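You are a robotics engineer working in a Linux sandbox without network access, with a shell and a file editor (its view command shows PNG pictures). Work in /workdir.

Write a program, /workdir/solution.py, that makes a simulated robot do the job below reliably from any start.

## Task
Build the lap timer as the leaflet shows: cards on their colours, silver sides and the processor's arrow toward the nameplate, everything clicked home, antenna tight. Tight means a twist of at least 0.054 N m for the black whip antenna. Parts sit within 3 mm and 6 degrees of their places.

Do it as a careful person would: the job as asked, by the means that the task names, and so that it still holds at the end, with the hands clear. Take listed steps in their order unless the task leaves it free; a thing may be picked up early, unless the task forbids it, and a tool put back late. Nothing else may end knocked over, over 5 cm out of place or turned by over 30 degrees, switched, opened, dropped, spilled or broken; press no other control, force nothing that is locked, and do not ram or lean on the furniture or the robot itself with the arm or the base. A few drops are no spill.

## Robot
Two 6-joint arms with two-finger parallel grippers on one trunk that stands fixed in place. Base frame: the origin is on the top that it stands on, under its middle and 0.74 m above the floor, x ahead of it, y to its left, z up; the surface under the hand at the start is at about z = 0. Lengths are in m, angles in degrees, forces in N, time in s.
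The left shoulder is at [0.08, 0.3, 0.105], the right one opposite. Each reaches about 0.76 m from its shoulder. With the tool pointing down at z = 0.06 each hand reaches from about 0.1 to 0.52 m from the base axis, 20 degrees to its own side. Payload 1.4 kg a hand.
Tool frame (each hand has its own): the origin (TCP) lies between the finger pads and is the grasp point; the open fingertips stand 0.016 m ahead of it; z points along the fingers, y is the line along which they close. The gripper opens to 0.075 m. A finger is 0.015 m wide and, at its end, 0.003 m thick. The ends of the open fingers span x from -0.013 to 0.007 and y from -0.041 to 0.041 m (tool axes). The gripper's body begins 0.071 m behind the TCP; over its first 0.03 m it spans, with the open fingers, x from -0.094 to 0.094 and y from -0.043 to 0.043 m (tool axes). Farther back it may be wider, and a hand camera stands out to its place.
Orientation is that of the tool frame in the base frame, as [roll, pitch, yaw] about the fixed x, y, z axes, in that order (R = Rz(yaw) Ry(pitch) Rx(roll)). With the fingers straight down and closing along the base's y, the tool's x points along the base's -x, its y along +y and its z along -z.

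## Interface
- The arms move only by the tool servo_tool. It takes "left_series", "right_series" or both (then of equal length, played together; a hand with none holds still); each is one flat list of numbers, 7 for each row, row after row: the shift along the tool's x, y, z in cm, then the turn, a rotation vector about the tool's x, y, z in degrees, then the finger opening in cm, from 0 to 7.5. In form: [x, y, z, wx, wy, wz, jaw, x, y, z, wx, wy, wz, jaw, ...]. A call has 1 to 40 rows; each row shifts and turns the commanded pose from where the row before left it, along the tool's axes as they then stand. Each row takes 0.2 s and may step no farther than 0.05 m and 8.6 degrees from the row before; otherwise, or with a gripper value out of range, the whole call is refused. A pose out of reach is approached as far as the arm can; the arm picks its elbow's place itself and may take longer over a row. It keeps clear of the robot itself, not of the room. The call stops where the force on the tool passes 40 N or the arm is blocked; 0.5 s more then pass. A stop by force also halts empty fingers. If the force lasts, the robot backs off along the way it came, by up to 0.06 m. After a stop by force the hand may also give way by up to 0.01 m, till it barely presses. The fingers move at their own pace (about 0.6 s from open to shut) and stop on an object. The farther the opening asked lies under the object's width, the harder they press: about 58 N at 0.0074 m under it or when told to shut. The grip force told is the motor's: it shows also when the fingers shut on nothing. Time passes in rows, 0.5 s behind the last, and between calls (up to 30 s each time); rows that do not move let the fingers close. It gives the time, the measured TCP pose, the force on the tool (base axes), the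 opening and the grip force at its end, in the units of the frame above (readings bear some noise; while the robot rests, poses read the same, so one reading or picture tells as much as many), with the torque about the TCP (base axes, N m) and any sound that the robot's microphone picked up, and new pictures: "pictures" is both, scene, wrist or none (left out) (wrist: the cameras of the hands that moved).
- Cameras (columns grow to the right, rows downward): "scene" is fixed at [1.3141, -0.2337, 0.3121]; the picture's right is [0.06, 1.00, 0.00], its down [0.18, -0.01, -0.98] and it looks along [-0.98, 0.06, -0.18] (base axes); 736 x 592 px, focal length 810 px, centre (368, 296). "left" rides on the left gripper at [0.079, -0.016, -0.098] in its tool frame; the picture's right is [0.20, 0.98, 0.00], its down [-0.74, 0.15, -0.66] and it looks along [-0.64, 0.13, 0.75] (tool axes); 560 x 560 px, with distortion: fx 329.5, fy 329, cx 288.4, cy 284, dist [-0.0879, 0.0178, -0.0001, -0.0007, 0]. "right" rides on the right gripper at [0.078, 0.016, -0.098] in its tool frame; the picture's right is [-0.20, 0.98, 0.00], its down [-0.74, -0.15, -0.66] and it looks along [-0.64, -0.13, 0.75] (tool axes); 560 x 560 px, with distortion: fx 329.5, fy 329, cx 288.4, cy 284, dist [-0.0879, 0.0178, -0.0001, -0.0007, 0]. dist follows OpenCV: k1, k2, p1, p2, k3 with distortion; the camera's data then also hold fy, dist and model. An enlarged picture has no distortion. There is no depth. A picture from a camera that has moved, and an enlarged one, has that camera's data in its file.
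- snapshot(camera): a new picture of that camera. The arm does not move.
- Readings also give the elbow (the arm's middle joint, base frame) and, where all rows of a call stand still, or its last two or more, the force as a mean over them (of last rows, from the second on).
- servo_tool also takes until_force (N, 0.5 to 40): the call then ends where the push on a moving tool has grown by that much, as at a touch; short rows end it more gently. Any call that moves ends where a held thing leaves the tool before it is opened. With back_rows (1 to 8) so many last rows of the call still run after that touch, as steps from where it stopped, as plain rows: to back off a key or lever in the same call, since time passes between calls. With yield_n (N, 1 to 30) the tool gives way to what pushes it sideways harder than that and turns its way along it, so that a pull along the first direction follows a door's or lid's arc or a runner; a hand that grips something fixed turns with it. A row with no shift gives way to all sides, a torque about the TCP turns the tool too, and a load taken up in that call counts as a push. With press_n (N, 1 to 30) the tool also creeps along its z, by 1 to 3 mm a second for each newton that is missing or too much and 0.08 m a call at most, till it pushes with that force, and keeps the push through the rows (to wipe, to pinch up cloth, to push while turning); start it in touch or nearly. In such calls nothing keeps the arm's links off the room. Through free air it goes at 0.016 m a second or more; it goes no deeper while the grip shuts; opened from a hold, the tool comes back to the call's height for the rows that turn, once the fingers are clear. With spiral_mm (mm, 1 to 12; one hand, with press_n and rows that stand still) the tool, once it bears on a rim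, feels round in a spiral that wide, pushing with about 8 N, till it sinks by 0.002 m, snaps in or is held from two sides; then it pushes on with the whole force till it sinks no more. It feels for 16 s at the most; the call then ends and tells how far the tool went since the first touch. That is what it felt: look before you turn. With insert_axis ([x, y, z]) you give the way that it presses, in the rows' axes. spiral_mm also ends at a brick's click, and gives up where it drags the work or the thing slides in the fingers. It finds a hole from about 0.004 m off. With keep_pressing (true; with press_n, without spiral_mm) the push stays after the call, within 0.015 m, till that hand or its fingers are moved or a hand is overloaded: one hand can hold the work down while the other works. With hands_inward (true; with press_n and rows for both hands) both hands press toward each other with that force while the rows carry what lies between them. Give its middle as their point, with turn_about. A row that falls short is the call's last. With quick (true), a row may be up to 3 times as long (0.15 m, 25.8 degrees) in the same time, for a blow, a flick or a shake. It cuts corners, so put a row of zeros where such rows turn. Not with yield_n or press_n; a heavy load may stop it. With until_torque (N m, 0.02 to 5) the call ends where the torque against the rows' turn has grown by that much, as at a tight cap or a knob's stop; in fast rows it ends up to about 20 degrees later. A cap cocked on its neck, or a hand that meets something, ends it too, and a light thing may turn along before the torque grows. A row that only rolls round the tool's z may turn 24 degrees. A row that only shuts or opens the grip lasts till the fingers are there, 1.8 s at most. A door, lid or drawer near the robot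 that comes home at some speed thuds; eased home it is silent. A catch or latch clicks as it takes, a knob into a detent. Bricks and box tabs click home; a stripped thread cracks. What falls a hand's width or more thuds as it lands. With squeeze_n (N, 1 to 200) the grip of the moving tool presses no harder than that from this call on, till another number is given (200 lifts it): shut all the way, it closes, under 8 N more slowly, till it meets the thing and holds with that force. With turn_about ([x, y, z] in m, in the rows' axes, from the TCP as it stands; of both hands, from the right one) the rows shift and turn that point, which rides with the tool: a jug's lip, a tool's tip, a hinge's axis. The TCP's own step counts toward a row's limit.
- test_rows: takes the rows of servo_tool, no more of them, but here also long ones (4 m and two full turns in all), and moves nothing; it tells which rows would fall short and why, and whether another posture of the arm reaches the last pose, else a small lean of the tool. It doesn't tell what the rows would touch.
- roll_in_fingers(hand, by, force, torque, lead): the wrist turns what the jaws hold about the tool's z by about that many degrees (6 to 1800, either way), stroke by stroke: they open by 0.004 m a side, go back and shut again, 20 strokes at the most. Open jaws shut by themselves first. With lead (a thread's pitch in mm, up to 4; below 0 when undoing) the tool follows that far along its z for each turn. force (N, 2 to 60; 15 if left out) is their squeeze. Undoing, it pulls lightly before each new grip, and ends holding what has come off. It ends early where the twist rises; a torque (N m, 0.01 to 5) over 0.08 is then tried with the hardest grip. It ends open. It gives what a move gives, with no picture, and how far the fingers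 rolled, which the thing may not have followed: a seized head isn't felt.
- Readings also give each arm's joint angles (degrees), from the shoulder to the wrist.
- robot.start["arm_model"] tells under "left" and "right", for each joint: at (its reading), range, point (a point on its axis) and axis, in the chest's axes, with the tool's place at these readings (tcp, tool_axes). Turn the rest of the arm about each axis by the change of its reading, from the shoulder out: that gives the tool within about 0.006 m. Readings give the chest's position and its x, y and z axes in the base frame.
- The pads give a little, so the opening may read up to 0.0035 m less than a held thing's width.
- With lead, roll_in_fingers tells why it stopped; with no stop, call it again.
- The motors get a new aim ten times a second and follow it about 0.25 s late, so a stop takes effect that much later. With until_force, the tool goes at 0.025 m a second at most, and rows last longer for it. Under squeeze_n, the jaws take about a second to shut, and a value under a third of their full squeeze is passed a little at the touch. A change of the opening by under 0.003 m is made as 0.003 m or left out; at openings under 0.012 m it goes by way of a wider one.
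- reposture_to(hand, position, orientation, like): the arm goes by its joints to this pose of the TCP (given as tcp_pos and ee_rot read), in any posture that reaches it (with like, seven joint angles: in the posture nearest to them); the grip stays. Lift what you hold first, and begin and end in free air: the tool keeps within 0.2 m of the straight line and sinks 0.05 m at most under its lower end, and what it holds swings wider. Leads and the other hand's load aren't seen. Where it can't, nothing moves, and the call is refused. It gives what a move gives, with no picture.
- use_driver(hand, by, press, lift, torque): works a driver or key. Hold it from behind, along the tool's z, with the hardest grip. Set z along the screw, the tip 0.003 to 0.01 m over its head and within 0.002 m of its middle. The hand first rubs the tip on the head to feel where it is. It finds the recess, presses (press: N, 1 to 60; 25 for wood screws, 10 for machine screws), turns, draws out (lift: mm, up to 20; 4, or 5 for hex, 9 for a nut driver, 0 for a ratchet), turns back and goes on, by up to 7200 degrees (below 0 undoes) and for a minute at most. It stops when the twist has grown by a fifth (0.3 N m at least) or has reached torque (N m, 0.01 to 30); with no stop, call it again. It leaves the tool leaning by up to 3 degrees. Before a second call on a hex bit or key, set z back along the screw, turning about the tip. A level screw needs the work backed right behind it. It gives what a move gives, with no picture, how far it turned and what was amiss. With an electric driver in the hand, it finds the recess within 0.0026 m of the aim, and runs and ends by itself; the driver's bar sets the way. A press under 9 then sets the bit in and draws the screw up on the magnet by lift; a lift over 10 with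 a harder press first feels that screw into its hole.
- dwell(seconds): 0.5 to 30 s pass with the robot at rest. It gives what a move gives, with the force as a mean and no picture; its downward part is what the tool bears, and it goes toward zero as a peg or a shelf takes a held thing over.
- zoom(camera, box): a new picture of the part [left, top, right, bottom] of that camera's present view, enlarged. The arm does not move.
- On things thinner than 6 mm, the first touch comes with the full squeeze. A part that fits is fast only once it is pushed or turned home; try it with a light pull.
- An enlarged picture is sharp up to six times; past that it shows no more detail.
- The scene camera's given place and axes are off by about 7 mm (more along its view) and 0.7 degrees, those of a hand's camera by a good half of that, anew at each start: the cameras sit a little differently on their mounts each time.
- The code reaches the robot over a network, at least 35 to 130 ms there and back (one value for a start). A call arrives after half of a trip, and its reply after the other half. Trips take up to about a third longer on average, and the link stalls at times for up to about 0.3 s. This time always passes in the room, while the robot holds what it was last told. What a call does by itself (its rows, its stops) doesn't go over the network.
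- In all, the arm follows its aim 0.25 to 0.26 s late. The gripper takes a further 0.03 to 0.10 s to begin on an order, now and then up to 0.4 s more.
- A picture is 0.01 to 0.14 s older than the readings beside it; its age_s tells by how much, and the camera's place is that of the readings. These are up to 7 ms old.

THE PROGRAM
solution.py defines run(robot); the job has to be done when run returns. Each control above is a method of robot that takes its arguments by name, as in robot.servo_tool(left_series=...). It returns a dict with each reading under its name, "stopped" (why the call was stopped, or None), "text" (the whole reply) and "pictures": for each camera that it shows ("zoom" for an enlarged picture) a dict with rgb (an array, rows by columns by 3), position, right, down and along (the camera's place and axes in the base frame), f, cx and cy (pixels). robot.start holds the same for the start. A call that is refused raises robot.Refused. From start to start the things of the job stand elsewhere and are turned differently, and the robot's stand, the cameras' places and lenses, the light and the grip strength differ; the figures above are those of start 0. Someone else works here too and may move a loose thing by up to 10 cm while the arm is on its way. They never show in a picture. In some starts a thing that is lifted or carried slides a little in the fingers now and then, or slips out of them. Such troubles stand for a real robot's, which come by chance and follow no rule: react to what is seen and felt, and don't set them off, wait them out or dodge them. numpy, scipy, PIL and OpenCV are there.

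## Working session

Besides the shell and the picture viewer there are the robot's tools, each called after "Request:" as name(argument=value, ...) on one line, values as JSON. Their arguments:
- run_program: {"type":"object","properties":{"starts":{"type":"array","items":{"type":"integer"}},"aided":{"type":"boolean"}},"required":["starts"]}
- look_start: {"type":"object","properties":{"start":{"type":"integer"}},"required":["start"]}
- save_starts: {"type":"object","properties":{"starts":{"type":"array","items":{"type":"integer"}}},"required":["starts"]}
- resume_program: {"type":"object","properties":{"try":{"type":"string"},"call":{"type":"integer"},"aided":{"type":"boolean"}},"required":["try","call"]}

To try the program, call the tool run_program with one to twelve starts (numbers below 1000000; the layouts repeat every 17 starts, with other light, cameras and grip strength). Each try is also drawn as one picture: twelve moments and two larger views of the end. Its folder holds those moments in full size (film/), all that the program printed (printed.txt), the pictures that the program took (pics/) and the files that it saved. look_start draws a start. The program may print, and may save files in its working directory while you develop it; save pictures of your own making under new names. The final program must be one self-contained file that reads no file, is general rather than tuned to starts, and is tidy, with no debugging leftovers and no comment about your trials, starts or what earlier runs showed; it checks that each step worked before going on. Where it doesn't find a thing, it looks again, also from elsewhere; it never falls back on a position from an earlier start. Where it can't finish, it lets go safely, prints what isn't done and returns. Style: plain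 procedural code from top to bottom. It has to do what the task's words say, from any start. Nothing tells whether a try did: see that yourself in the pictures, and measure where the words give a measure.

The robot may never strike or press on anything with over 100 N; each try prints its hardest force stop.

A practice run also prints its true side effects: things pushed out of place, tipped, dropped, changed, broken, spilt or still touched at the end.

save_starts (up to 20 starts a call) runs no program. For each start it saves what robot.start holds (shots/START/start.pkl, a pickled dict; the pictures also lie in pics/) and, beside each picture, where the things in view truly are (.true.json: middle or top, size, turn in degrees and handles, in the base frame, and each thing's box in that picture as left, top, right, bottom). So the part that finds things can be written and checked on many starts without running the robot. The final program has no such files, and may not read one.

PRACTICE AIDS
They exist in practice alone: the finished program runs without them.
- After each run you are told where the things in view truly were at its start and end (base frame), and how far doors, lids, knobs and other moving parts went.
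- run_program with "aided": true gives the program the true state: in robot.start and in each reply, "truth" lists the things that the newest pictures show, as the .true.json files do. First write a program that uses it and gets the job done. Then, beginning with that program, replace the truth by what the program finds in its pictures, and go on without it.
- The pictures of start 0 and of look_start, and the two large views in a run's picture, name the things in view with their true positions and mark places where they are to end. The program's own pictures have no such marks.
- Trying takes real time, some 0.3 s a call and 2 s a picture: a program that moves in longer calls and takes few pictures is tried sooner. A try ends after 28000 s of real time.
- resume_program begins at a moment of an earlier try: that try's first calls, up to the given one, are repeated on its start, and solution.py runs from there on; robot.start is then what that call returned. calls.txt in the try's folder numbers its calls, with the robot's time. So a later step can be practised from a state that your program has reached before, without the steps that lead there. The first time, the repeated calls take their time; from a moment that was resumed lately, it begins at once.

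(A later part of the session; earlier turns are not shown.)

Request:
run_program(starts=[71,80,73,85,86,87,88,89,90,91,92,94], aided=true)

```text
start 71: the program ran to its end; ended at 663 s after 511 calls; force stops 0; side effects: none; picture: runs/036_start71/film.png
truly, at the start (base frame, m): timer base middle [0.277, -0.2, 0.015], turned -179.0 degrees; red receiver card middle [0.149, 0.066, 0.025], turned -65.0 degrees; blue receiver card middle [0.192, -0.025, 0.025], turned -65.0 degrees; green receiver card middle [0.17, 0.02, 0.025], turned -65.0 degrees; yellow receiver card middle [0.128, 0.111, 0.025], turned -65.0 degrees; purple processor board middle [0.396, -0.082, 0.01], turned -161.0 degrees; clear cover middle [0.196, -0.448, 0.035], turned -84.0 degrees; black whip antenna middle [0.314, 0.197, 0.059], turned 4.0 degrees; small parts stand middle [0.319, 0.129, 0.009], turned -86.0 degrees; leaflet middle [0.552, -0.126, 0.133], turned -85.0 degrees; receiver stand middle [0.16, 0.043, 0.007], turned -65.0 degrees; wire reel middle [0.63, -0.62, 0.013], turned -10.0 degrees
truly, at the end (base frame, m): timer base middle [0.3, -0.188, 0.015], turned 164.0 degrees; red receiver card middle [0.362, -0.226, 0.043], turned 164.0 degrees; blue receiver card middle [0.318, -0.214, 0.042], turned 164.0 degrees; green receiver card middle [0.372, -0.19, 0.042], turned 164.0 degrees; yellow receiver card middle [0.328, -0.177, 0.042], turned 164.0 degrees; purple processor board middle [0.275, -0.181, 0.034], turned 163.0 degrees; clear cover middle [0.322, -0.195, 0.051], turned -16.0 degrees; orange log stick middle [0.229, -0.141, 0.04], turned 164.0 degrees; black whip antenna middle [0.215, -0.189, 0.072], turned -104.0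 degrees; small parts stand middle [0.318, 0.128, 0.009], turned -85.0 degrees; receiver stand middle [0.16, 0.043, 0.007], turned -65.0 degrees; leaflet middle [0.552, -0.126, 0.133], turned -85.0 degrees
[122] The red card is home.
[166] The blue card is home.
[208] The yellow card is home.
[255] The green card is home.
[305] The processor is home.
[348] The cover is home.
[388] The log stick is home.
[508] The antenna is home.
[511] The lap timer is built.
calls 511 cpu 103

start 80: the program ran to its end; ended at 744 s after 543 calls; force stops 0; side effects: none; picture: runs/036_start80/film.png
truly, at the start (base frame, m): timer base middle [0.539, -0.025, 0.015], turned 88.0 degrees; red receiver card middle [0.171, -0.101, 0.025], turned -9.0 degrees; blue receiver card middle [0.269, -0.117, 0.025], turned -9.0 degrees; green receiver card middle [0.22, -0.109, 0.025], turned -9.0 degrees; yellow receiver card middle [0.121, -0.093, 0.025], turned -9.0 degrees; purple processor board middle [0.378, 0.079, 0.01], turned 75.0 degrees; clear cover middle [0.759, -0.098, 0.035], turned 63.0 degrees; orange log stick middle [0.195, 0.123, 0.03], turned 1.0 degrees; black whip antenna middle [0.132, 0.122, 0.059], turned 91.0 degrees; leaflet middle [0.558, 0.278, 0.133], turned 7.0 degrees; small parts stand middle [0.2, 0.123, 0.009], turned 1.0 degrees; receiver stand middle [0.195, -0.105, 0.007], turned -9.0 degrees
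truly, at the end (base frame, m): timer base middle [0.4, -0.244, 0.015], turned 89.0 degrees; red receiver card middle [0.38, -0.314, 0.042], turned 89.0 degrees; blue receiver card middle [0.38, -0.267, 0.042], turned 89.0 degrees; green receiver card middle [0.418, -0.314, 0.042], turned 89.0 degrees; yellow receiver card middle [0.418, -0.268, 0.042], turned 89.0 degrees; purple processor board middle [0.4, -0.218, 0.034], turned 89.0 degrees; clear cover middle [0.399, -0.267, 0.051], turned 89.0 degrees; orange log stick middle [0.427, -0.163, 0.04], turned 88.0 degrees; black whip antenna middle [0.377, -0.162, 0.072], turned -180.0 degrees; leaflet middle [0.558, 0.278, 0.133], turned 7.0 degrees; small parts stand middle [0.2, 0.123, 0.009], turned 1.0 degrees; receiver stand middle [0.195, -0.106, 0.007], turned -9.0 degrees
truly, parts that move: electric screwdriver chuck turns from 0 (shut) to 360 (open) degrees: -0 at the start, -0 to -0 on the way, -0 at the end
[115] The red card is home.
[152] The blue card is home.
[192] The yellow card is home.
[232] The green card is home.
[277] The processor is home.
[383] The cover is home.
[426] The log stick is home.
[540] The antenna is home.
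[543] The lap timer is built.
calls 543 cpu 88

start 73: the program ran to its end; ended at 704 s after 579 calls; force stops 0; side effects: none; picture: runs/036_start73/film.png
truly, at the start (base frame, m): timer base middle [0.475, -0.076, 0.015], turned 76.0 degrees; red receiver card middle [0.221, -0.184, 0.025], turned 13.0 degrees; blue receiver card middle [0.319, -0.161, 0.025], turned 13.0 degrees; green receiver card middle [0.27, -0.172, 0.025], turned 13.0 degrees; yellow receiver card middle [0.173, -0.196, 0.025], turned 13.0 degrees; purple processor board middle [0.292, 0.028, 0.013], turned 138.0 degrees; clear cover middle [0.74, -0.047, 0.035], turned -135.0 degrees; orange log stick middle [0.21, 0.002, 0.03], turned -19.0 degrees; black whip antenna middle [0.151, 0.022, 0.059], turned 71.0 degrees; receiver stand middle [0.246, -0.178, 0.007], turned 13.0 degrees; leaflet middle [0.618, 0.217, 0.133], turned -12.0 degrees; small parts stand middle [0.215, 0.001, 0.009], turned -19.0 degrees
truly, at the end (base frame, m): timer base middle [0.351, -0.285, 0.015], turned 29.0 degrees; red receiver card middle [0.281, -0.302, 0.042], turned 29.0 degrees; blue receiver card middle [0.321, -0.28, 0.042], turned 29.0 degrees; green receiver card middle [0.299, -0.335, 0.042], turned 29.0 degrees; yellow receiver card middle [0.34, -0.313, 0.042], turned 29.0 degrees; purple processor board middle [0.374, -0.272, 0.034], turned 29.0 degrees; clear cover middle [0.331, -0.296, 0.051], turned -151.0 degrees; orange log stick middle [0.435, -0.268, 0.04], turned 29.0 degrees; black whip antenna middle [0.41, -0.225, 0.072], turned 117.0 degrees; receiver stand middle [0.245, -0.178, 0.007], turned 13.0 degrees; leaflet middle [0.618, 0.217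, 0.133], turned -12.0 degrees; small parts stand middle [0.215, 0.0, 0.009], turned -19.0 degrees
truly, parts that move: electric screwdriver chuck turns from 0 (shut) to 360 (open) degrees: -0 at the start, -0 to -0 on the way, -0 at the end
[128] red card: the red card has not clicked
[154] The red card is home.
[207] The blue card is home.
[249] The yellow card is home.
[296] The green card is home.
[341] The processor is home.
[415] The cover is home.
[463] The log stick is home.
[576] The antenna is home.
[579] The lap timer is built.
calls 579 cpu 80

start 85: the program ran to its end; ended at 649 s after 521 calls; force stops 0; side effects: none; picture: runs/036_start85/film.png
truly, at the start (base frame, m): timer base middle [0.485, -0.108, 0.015], turned 91.0 degrees; red receiver card middle [0.234, -0.11, 0.025], turned -2.0 degrees; blue receiver card middle [0.334, -0.113, 0.025], turned -2.0 degrees; green receiver card middle [0.284, -0.111, 0.025], turned -2.0 degrees; yellow receiver card middle [0.184, -0.108, 0.025], turned -2.0 degrees; purple processor board middle [0.33, -0.183, 0.01], turned -152.0 degrees; clear cover middle [0.678, -0.165, 0.035], turned 176.0 degrees; orange log stick middle [0.269, -0.028, 0.03], turned 6.0 degrees; black whip antenna middle [0.207, -0.035, 0.059], turned 96.0 degrees; leaflet middle [0.461, 0.162, 0.133], turned 6.0 degrees; receiver stand middle [0.259, -0.11, 0.007], turned -2.0 degrees; small parts stand middle [0.274, -0.027, 0.009], turned 6.0 degrees
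truly, at the end (base frame, m): timer base middle [0.346, -0.304, 0.015], turned 46.0 degrees; red receiver card middle [0.285, -0.341, 0.042], turned 46.0 degrees; blue receiver card middle [0.316, -0.308, 0.042], turned 46.0 degrees; green receiver card middle [0.312, -0.367, 0.042], turned 46.0 degrees; yellow receiver card middle [0.344, -0.334, 0.042], turned 46.0 degrees; purple processor board middle [0.364, -0.285, 0.034], turned 46.0 degrees; clear cover middle [0.331, -0.32, 0.051], turned -134.0 degrees; orange log stick middle [0.421, -0.264, 0.04], turned 46.0 degrees; black whip antenna middle [0.385, -0.229, 0.072], turned 138.0 degrees; leaflet middle [0.461, 0.162, 0.133], turned 6.0 degrees; receiver stand middle [0.259, -0.111, 0.007], turned -1.0 degrees; small parts stand middle [0.274, -0.028, 0.009], turned 6.0 degrees
[116] The red card is home.
[156] The blue card is home.
[201] The yellow card is home.
[240] The green card is home.
[281] The processor is home.
[358] The cover is home.
[399] The log stick is home.
[518] The antenna is home.
[521] The lap timer is built.
calls 521 cpu 75

start 86: the program ran to its end; ended at 663 s after 515 calls; force stops 0; side effects: none; picture: runs/036_start86/film.png
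truly, at the start (base frame, m): timer base middle [0.567, -0.139, 0.015], turned 69.0 degrees; red receiver card middle [0.216, -0.172, 0.025], turned 11.0 degrees; blue receiver card middle [0.314, -0.154, 0.025], turned 11.0 degrees; green receiver card middle [0.265, -0.163, 0.025], turned 11.0 degrees; yellow receiver card middle [0.167, -0.181, 0.025], turned 11.0 degrees; purple processor board middle [0.355, -0.043, 0.014], turned -40.0 degrees; clear cover middle [0.808, -0.15, 0.035], turned -23.0 degrees; orange log stick middle [0.26, 0.0, 0.03], turned -1.0 degrees; black whip antenna middle [0.197, 0.001, 0.059], turned 89.0 degrees; leaflet middle [0.51, 0.166, 0.133], turned 1.0 degrees; receiver stand middle [0.24, -0.167, 0.007], turned 11.0 degrees; small parts stand middle [0.265, 0.0, 0.009], turned -1.0 degrees
truly, at the end (base frame, m): timer base middle [0.381, -0.297, 0.015], turned 70.0 degrees; red receiver card middle [0.339, -0.356, 0.042], turned 70.0 degrees; blue receiver card middle [0.355, -0.313, 0.042], turned 70.0 degrees; green receiver card middle [0.375, -0.369, 0.042], turned 70.0 degrees; yellow receiver card middle [0.391, -0.326, 0.042], turned 70.0 degrees; purple processor board middle [0.39, -0.273, 0.034], turned 70.0 degrees; clear cover middle [0.373, -0.319, 0.051], turned 70.0 degrees; orange log stick middle [0.433, -0.23, 0.04], turned 70.0 degrees; black whip antenna middle [0.386, -0.213, 0.072], turned 163.0 degrees; leaflet middle [0.51, 0.166, 0.133], turned 1.0 degrees; receiver stand middle [0.239, -0.168, 0.007], turned 10.0 degrees; small parts stand middle [0.264, -0.001, 0.009], turned -1.0 degrees
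[116] The red card is home.
[156] The blue card is home.
[193] The yellow card is home.
[230] The green card is home.
[272] The processor is home.
[358] The cover is home.
[405] The log stick is home.
[512] The antenna is home.
[515] The lap timer is built.
calls 515 cpu 78

start 87: the program ran to its end; ended at 755 s after 571 calls; force stops 0; side effects: none; picture: runs/036_start87/film.png
truly, at the start (base frame, m): timer base middle [0.556, -0.188, 0.015], turned -95.0 degrees; red receiver card middle [0.22, -0.141, 0.025], turned -38.0 degrees; blue receiver card middle [0.298, -0.203, 0.025], turned -38.0 degrees; green receiver card middle [0.259, -0.172, 0.025], turned -38.0 degrees; yellow receiver card middle [0.18, -0.11, 0.025], turned -38.0 degrees; purple processor board middle [0.131, 0.009, 0.01], turned -78.0 degrees; clear cover middle [0.771, 0.002, 0.035], turned -179.0 degrees; orange log stick middle [0.309, 0.014, 0.03], turned -4.0 degrees; black whip antenna middle [0.246, 0.019, 0.059], turned 87.0 degrees; leaflet middle [0.408, 0.188, 0.133], turned 11.0 degrees; receiver stand middle [0.239, -0.156, 0.007], turned -38.0 degrees; small parts stand middle [0.314, 0.014, 0.009], turned -4.0 degrees
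truly, at the end (base frame, m): timer base middle [0.409, -0.247, 0.015], turned 89.0 degrees; red receiver card middle [0.389, -0.317, 0.042], turned 89.0 degrees; blue receiver card middle [0.389, -0.27, 0.042], turned 89.0 degrees; green receiver card middle [0.427, -0.317, 0.042], turned 89.0 degrees; yellow receiver card middle [0.427, -0.271, 0.042], turned 89.0 degrees; purple processor board middle [0.409, -0.221, 0.034], turned 90.0 degrees; clear cover middle [0.408, -0.27, 0.051], turned -91.0 degrees; orange log stick middle [0.435, -0.166, 0.04], turned 89.0 degrees; black whip antenna middle [0.385, -0.166, 0.072], turned -179.0 degrees; leaflet middle [0.408, 0.188, 0.133], turned 11.0 degrees; receiver stand middle [0.238, -0.158, 0.007], turned -38.0 degrees; small parts stand middle [0.314, 0.014, 0.009], turned -4.0 degrees
[72] red card: the base is not where it was
[153] The red card is home.
[193] The blue card is home.
[233] The yellow card is home.
[270] The green card is home.
[307] The processor is home.
[402] The cover is home.
[443] The log stick is home.
[568] The antenna is home.
[571] The lap timer is built.
calls 571 cpu 88

start 88: the program ran to its end; ended at 733 s after 580 calls; force stops 0; side effects: none; picture: runs/036_start88/film.png
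truly, at the start (base frame, m): timer base middle [0.277, -0.2, 0.015], turned -179.0 degrees; red receiver card middle [0.149, 0.066, 0.025], turned -65.0 degrees; blue receiver card middle [0.192, -0.025, 0.025], turned -65.0 degrees; green receiver card middle [0.17, 0.02, 0.025], turned -65.0 degrees; yellow receiver card middle [0.128, 0.111, 0.025], turned -65.0 degrees; purple processor board middle [0.396, -0.082, 0.01], turned -161.0 degrees; clear cover middle [0.196, -0.448, 0.035], turned -84.0 degrees; orange log stick middle [0.319, 0.134, 0.03], turned -86.0 degrees; black whip antenna middle [0.314, 0.197, 0.059], turned 4.0 degrees; small parts stand middle [0.319, 0.129, 0.009], turned -86.0 degrees; leaflet middle [0.552, -0.126, 0.133], turned -85.0 degrees; receiver stand middle [0.16, 0.043, 0.007], turned -65.0 degrees; wire reel middle [0.63, -0.62, 0.013], turned -10.0 degrees
truly, at the end (base frame, m): timer base middle [0.299, -0.183, 0.015], turned 163.0 degrees; red receiver card middle [0.36, -0.222, 0.042], turned 163.0 degrees; blue receiver card middle [0.317, -0.208, 0.042], turned 163.0 degrees; green receiver card middle [0.371, -0.185, 0.042], turned 163.0 degrees; yellow receiver card middle [0.327, -0.172, 0.043], turned 163.0 degrees; purple processor board middle [0.274, -0.176, 0.034], turned 163.0 degrees; clear cover middle [0.321, -0.19, 0.051], turned -17.0 degrees; orange log stick middle [0.229, -0.135, 0.04], turned 164.0 degrees; black whip antenna middle [0.214, -0.183, 0.072], turned -104.0 degrees; small parts stand middle [0.318, 0.129, 0.009], turned -86.0 degrees; receiver stand middle [0.159, 0.043, 0.007], turned -65.0 degrees; leaflet middle [0.552, -0.126, 0.133], turned -85.0 degrees
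[113] The red card is home.
[156] The blue card is home.
[203] The yellow card is home.
[241] The green card is home.
[279] The processor is home.
[322] The cover is home.
[360] The log stick is home.
[401] antenna: the antenna has not gone in
[419] antenna: the antenna has not gone in
[426] antenna: the parts stand is not where it was
[466] antenna: the antenna has not gone in
[577] The antenna is home.
[580] The lap timer is built.
calls 580 cpu 121

start 89: the program ran to its end; ended at 775 s after 624 calls; force stops 0; side effects: none; picture: runs/036_start89/film.png
truly, at the start (base frame, m): timer base middle [0.552, -0.232, 0.015], turned -110.0 degrees; red receiver card middle [0.275, -0.204, 0.025], turned 2.0 degrees; blue receiver card middle [0.375, -0.201, 0.025], turned 2.0 degrees; green receiver card middle [0.325, -0.202, 0.025], turned 2.0 degrees; yellow receiver card middle [0.225, -0.205, 0.025], turned 2.0 degrees; purple processor board middle [0.506, -0.057, 0.01], turned 84.0 degrees; clear cover middle [0.774, -0.128, 0.035], turned -49.0 degrees; orange log stick middle [0.33, -0.011, 0.03], turned -12.0 degrees; black whip antenna middle [0.268, 0.003, 0.059], turned 78.0 degrees; receiver stand middle [0.3, -0.203, 0.007], turned 2.0 degrees; hex driver middle [0.126, 0.48, 0.009], turned -179.0 degrees; hex driver middle [0.126, 0.52, 0.009], turned 180.0 degrees; hex driver middle [0.126, 0.56, 0.009], turned 180.0 degrees; leaflet middle [0.53, 0.229, 0.133], turned -2.0 degrees; small parts stand middle [0.334, -0.012, 0.009], turned -12.0 degrees
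truly, at the end (base frame, m): timer base middle [0.327, -0.322, 0.015], turned 17.0 degrees; red receiver card middle [0.255, -0.324, 0.042], turned 17.0 degrees; blue receiver card middle [0.299, -0.31, 0.042], turned 17.0 degrees; green receiver card middle [0.266, -0.361, 0.042], turned 18.0 degrees; yellow receiver card middle [0.31, -0.347, 0.042], turned 17.0 degrees; purple processor board middle [0.352, -0.314, 0.034], turned 17.0 degrees; clear cover middle [0.305, -0.328, 0.051], turned -163.0 degrees; orange log stick middle [0.412, -0.322, 0.04], turned 18.0 degrees; black whip antenna middle [0.398, -0.275, 0.072], turned 111.0 degrees; hex driver middle [0.126, 0.48, 0.009], turned -179.0 degrees; hex driver middle [0.126, 0.52, 0.009], turned 180.0 degrees; hex driver middle [0.126, 0.56, 0.009], turned 180.0 degrees; receiver stand middle [0.298, -0.203, 0.007], turned 2.0 degrees; leaflet middle [0.53, 0.229, 0.133], turned -2.0 degrees; small parts stand middle [0.334, -0.013, 0.009], turned -12.0 degrees
truly, parts that move: electric screwdriver chuck turns from 0 (shut) to 360 (open) degrees: -0 at the start, -0 to -0 on the way, -0 at the end
[146] The red card is home.
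[183] The blue card is home.
[223] The yellow card is home.
[259] The green card is home.
[303] The processor is home.
[384] cover: the cover has not clicked
[410] cover: the cover has not clicked
[472] The cover is home.
[507] The log stick is home.
[621] The antenna is home.
[624] The lap timer is built.
calls 624 cpu 90

start 90: the program ran to its end; ended at 733 s after 561 calls; force stops 0; side effects: none; picture: runs/036_start90/film.png
truly, at the start (base frame, m): timer base middle [0.475, -0.076, 0.015], turned 76.0 degrees; red receiver card middle [0.221, -0.184, 0.025], turned 13.0 degrees; blue receiver card middle [0.319, -0.161, 0.025], turned 13.0 degrees; green receiver card middle [0.27, -0.172, 0.025], turned 13.0 degrees; yellow receiver card middle [0.173, -0.196, 0.025], turned 13.0 degrees; purple processor board middle [0.292, 0.028, 0.013], turned 138.0 degrees; clear cover middle [0.74, -0.047, 0.035], turned -135.0 degrees; orange log stick middle [0.21, 0.002, 0.03], turned -19.0 degrees; black whip antenna middle [0.151, 0.022, 0.059], turned 71.0 degrees; receiver stand middle [0.246, -0.178, 0.007], turned 13.0 degrees; leaflet middle [0.618, 0.217, 0.133], turned -12.0 degrees; small parts stand middle [0.215, 0.001, 0.009], turned -19.0 degrees
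truly, at the end (base frame, m): timer base middle [0.349, -0.282, 0.015], turned 47.0 degrees; red receiver card middle [0.287, -0.32, 0.042], turned 47.0 degrees; blue receiver card middle [0.318, -0.286, 0.042], turned 47.0 degrees; green receiver card middle [0.314, -0.347, 0.042], turned 47.0 degrees; yellow receiver card middle [0.346, -0.313, 0.043], turned 47.0 degrees; purple processor board middle [0.366, -0.263, 0.034], turned 47.0 degrees; clear cover middle [0.333, -0.299, 0.051], turned -133.0 degrees; orange log stick middle [0.423, -0.24, 0.04], turned 47.0 degrees; black whip antenna middle [0.386, -0.206, 0.072], turned 140.0 degrees; receiver stand middle [0.243, -0.175, 0.007], turned 12.0 degrees; leaflet middle [0.618, 0.217, 0.133], turned -12.0 degrees; small parts stand middle [0.215, 0.001, 0.009], turned -19.0 degrees
truly, parts that move: electric screwdriver chuck turns from 0 (shut) to 360 (open) degrees: -0 at the start, -0 to -0 on the way, -0 at the end
[118] The red card is home.
[158] The blue card is home.
[195] The yellow card is home.
[246] The green card is home.
[284] The processor is home.
[379] The cover is home.
[422] The log stick is home.
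[459] antenna: the antenna has not gone in
[558] The antenna is home.
[561] The lap timer is built.
calls 561 cpu 91

start 91: the program ran to its end; ended at 776 s after 581 calls; force stops 0; side effects: none; picture: runs/036_start91/film.png
truly, at the start (base frame, m): timer base middle [0.451, -0.111, 0.015], turned -47.0 degrees; red receiver card middle [0.183, -0.078, 0.025], turned -18.0 degrees; blue receiver card middle [0.278, -0.109, 0.025], turned -18.0 degrees; green receiver card middle [0.23, -0.093, 0.025], turned -18.0 degrees; yellow receiver card middle [0.135, -0.062, 0.025], turned -18.0 degrees; purple processor board middle [0.218, 0.195, 0.01], turned 99.0 degrees; clear cover middle [0.759, 0.055, 0.035], turned 175.0 degrees; orange log stick middle [0.188, 0.028, 0.03], turned -6.0 degrees; black whip antenna middle [0.126, 0.035, 0.059], turned 84.0 degrees; leaflet middle [0.545, 0.274, 0.133], turned 10.0 degrees; receiver stand middle [0.206, -0.086, 0.007], turned -18.0 degrees; small parts stand middle [0.193, 0.028, 0.009], turned -6.0 degrees
truly, at the end (base frame, m): timer base middle [0.369, -0.253, 0.015], turned -92.0 degrees; red receiver card middle [0.39, -0.183, 0.042], turned -92.0 degrees; blue receiver card middle [0.389, -0.229, 0.042], turned -92.0 degrees; green receiver card middle [0.352, -0.182, 0.042], turned -92.0 degrees; yellow receiver card middle [0.351, -0.228, 0.042], turned -92.0 degrees; purple processor board middle [0.369, -0.279, 0.034], turned -91.0 degrees; clear cover middle [0.37, -0.23, 0.051], turned -92.0 degrees; orange log stick middle [0.341, -0.333, 0.04], turned -91.0 degrees; black whip antenna middle [0.391, -0.334, 0.072], turned -3.0 degrees; leaflet middle [0.545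, 0.274, 0.133], turned 10.0 degrees; receiver stand middle [0.206, -0.087, 0.007], turned -18.0 degrees; small parts stand middle [0.193, 0.028, 0.009], turned -6.0 degrees
truly, parts that move: electric screwdriver chuck turns from 0 (shut) to 360 (open) degrees: -0 at the start, -0 to -0 on the way, -0 at the end
[125] The red card is home.
[163] The blue card is home.
[201] The yellow card is home.
[242] The green card is home.
[285] The processor is home.
[285] cover: the cover is out of reach
[288] cover: the cover is out of reach
[291] cover: the cover is out of reach
[291] cover: the cover is out of reach
[342] cover: the cover needs another grasp
[418] The cover is home.
[459] The log stick is home.
[578] The antenna is home.
[581] The lap timer is built.
calls 581 cpu 87

start 92: the program ran to its end; ended at 754 s after 565 calls; force stops 0; side effects: none; picture: runs/036_start92/film.png
truly, at the start (base frame, m): timer base middle [0.745, -0.085, 0.015], turned 45.0 degrees; red receiver card middle [0.271, -0.148, 0.025], turned -14.0 degrees; blue receiver card middle [0.368, -0.172, 0.025], turned -14.0 degrees; green receiver card middle [0.319, -0.16, 0.025], turned -14.0 degrees; yellow receiver card middle [0.222, -0.136, 0.025], turned -14.0 degrees; purple processor board middle [0.114, 0.076, 0.01], turned 76.0 degrees; clear cover middle [0.496, -0.211, 0.035], turned -129.0 degrees; orange log stick middle [0.295, -0.025, 0.03], turned 12.0 degrees; black whip antenna middle [0.233, -0.039, 0.059], turned 102.0 degrees; leaflet middle [0.507, 0.192, 0.133], turned 9.0 degrees; receiver stand middle [0.295, -0.154, 0.007], turned -14.0 degrees; small parts stand middle [0.3, -0.024, 0.009], turned 12.0 degrees
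truly, at the end (base frame, m): timer base middle [0.427, -0.308, 0.015], turned 91.0 degrees; red receiver card middle [0.409, -0.378, 0.042], turned 90.0 degrees; blue receiver card middle [0.408, -0.332, 0.042], turned 90.0 degrees; green receiver card middle [0.447, -0.378, 0.042], turned 91.0 degrees; yellow receiver card middle [0.446, -0.332, 0.042], turned 90.0 degrees; purple processor board middle [0.427, -0.282, 0.034], turned 91.0 degrees; clear cover middle [0.427, -0.331, 0.051], turned 91.0 degrees; orange log stick middle [0.452, -0.227, 0.04], turned 91.0 degrees; black whip antenna middle [0.402, -0.227, 0.072], turned -177.0 degrees; leaflet middle [0.507, 0.192, 0.133], turned 9.0 degrees; receiver stand middle [0.295, -0.155, 0.007], turned -14.0 degrees; small parts stand middle [0.3, -0.024, 0.009], turned 12.0 degrees
[185] The red card is home.
[224] The blue card is home.
[263] The yellow card is home.
[303] The green card is home.
[344] The processor is home.
[356] cover: the fingers have lost their hold
[409] The cover is home.
[449] The log stick is home.
[562] The antenna is home.
[565] The lap timer is built.
calls 565 cpu 75

start 94: the program ran to its end; ended at 778 s after 572 calls; force stops 0; side effects: none; picture: runs/036_start94/film.png
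truly, at the start (base frame, m): timer base middle [0.506, -0.045, 0.015], turned 180.0 degrees; red receiver card middle [0.211, -0.153, 0.025], turned 18.0 degrees; blue receiver card middle [0.306, -0.122, 0.025], turned 18.0 degrees; green receiver card middle [0.258, -0.137, 0.025], turned 18.0 degrees; yellow receiver card middle [0.163, -0.169, 0.025], turned 18.0 degrees; purple processor board middle [0.365, 0.079, 0.01], turned 0.0 degrees; clear cover middle [0.768, 0.018, 0.035], turned -99.0 degrees; orange log stick middle [0.181, 0.017, 0.03], turned -6.0 degrees; black whip antenna middle [0.118, 0.023, 0.059], turned 84.0 degrees; receiver stand middle [0.235, -0.145, 0.007], turned 18.0 degrees; leaflet middle [0.549, 0.289, 0.133], turned 6.0 degrees; small parts stand middle [0.186, 0.016, 0.009], turned -6.0 degrees
truly, at the end (base frame, m): timer base middle [0.409, -0.267, 0.015], turned 87.0 degrees; red receiver card middle [0.386, -0.336, 0.042], turned 87.0 degrees; blue receiver card middle [0.388, -0.289, 0.042], turned 87.0 degrees; green receiver card middle [0.424, -0.337, 0.042], turned 86.0 degrees; yellow receiver card middle [0.426, -0.292, 0.042], turned 86.0 degrees; purple processor board middle [0.41, -0.241, 0.034], turned 86.0 degrees; clear cover middle [0.407, -0.29, 0.051], turned -93.0 degrees; orange log stick middle [0.439, -0.187, 0.04], turned 87.0 degrees; black whip antenna middle [0.389, -0.185, 0.072], turned -87.0 degrees; leaflet middle [0.549, 0.289, 0.133], turned 6.0 degrees; receiver stand middle [0.234, -0.145, 0.007], turned 18.0 degrees; small parts stand middle [0.186, 0.016, 0.009], turned -6.0 degrees
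truly, parts that move: electric screwdriver chuck turns from 0 (shut) to 360 (open) degrees: -0 at the start, -0 to -0 on the way, -0 at the end
[123] The red card is home.
[171] The blue card is home.
[208] yellow card: the yellow card has missed the mouth of its socket
[232] The yellow card is home.
[275] The green card is home.
[316] The processor is home.
[404] The cover is home.
[448] The log stick is home.
[569] The antenna is home.
[572] The lap timer is built.
calls 572 cpu 100
```

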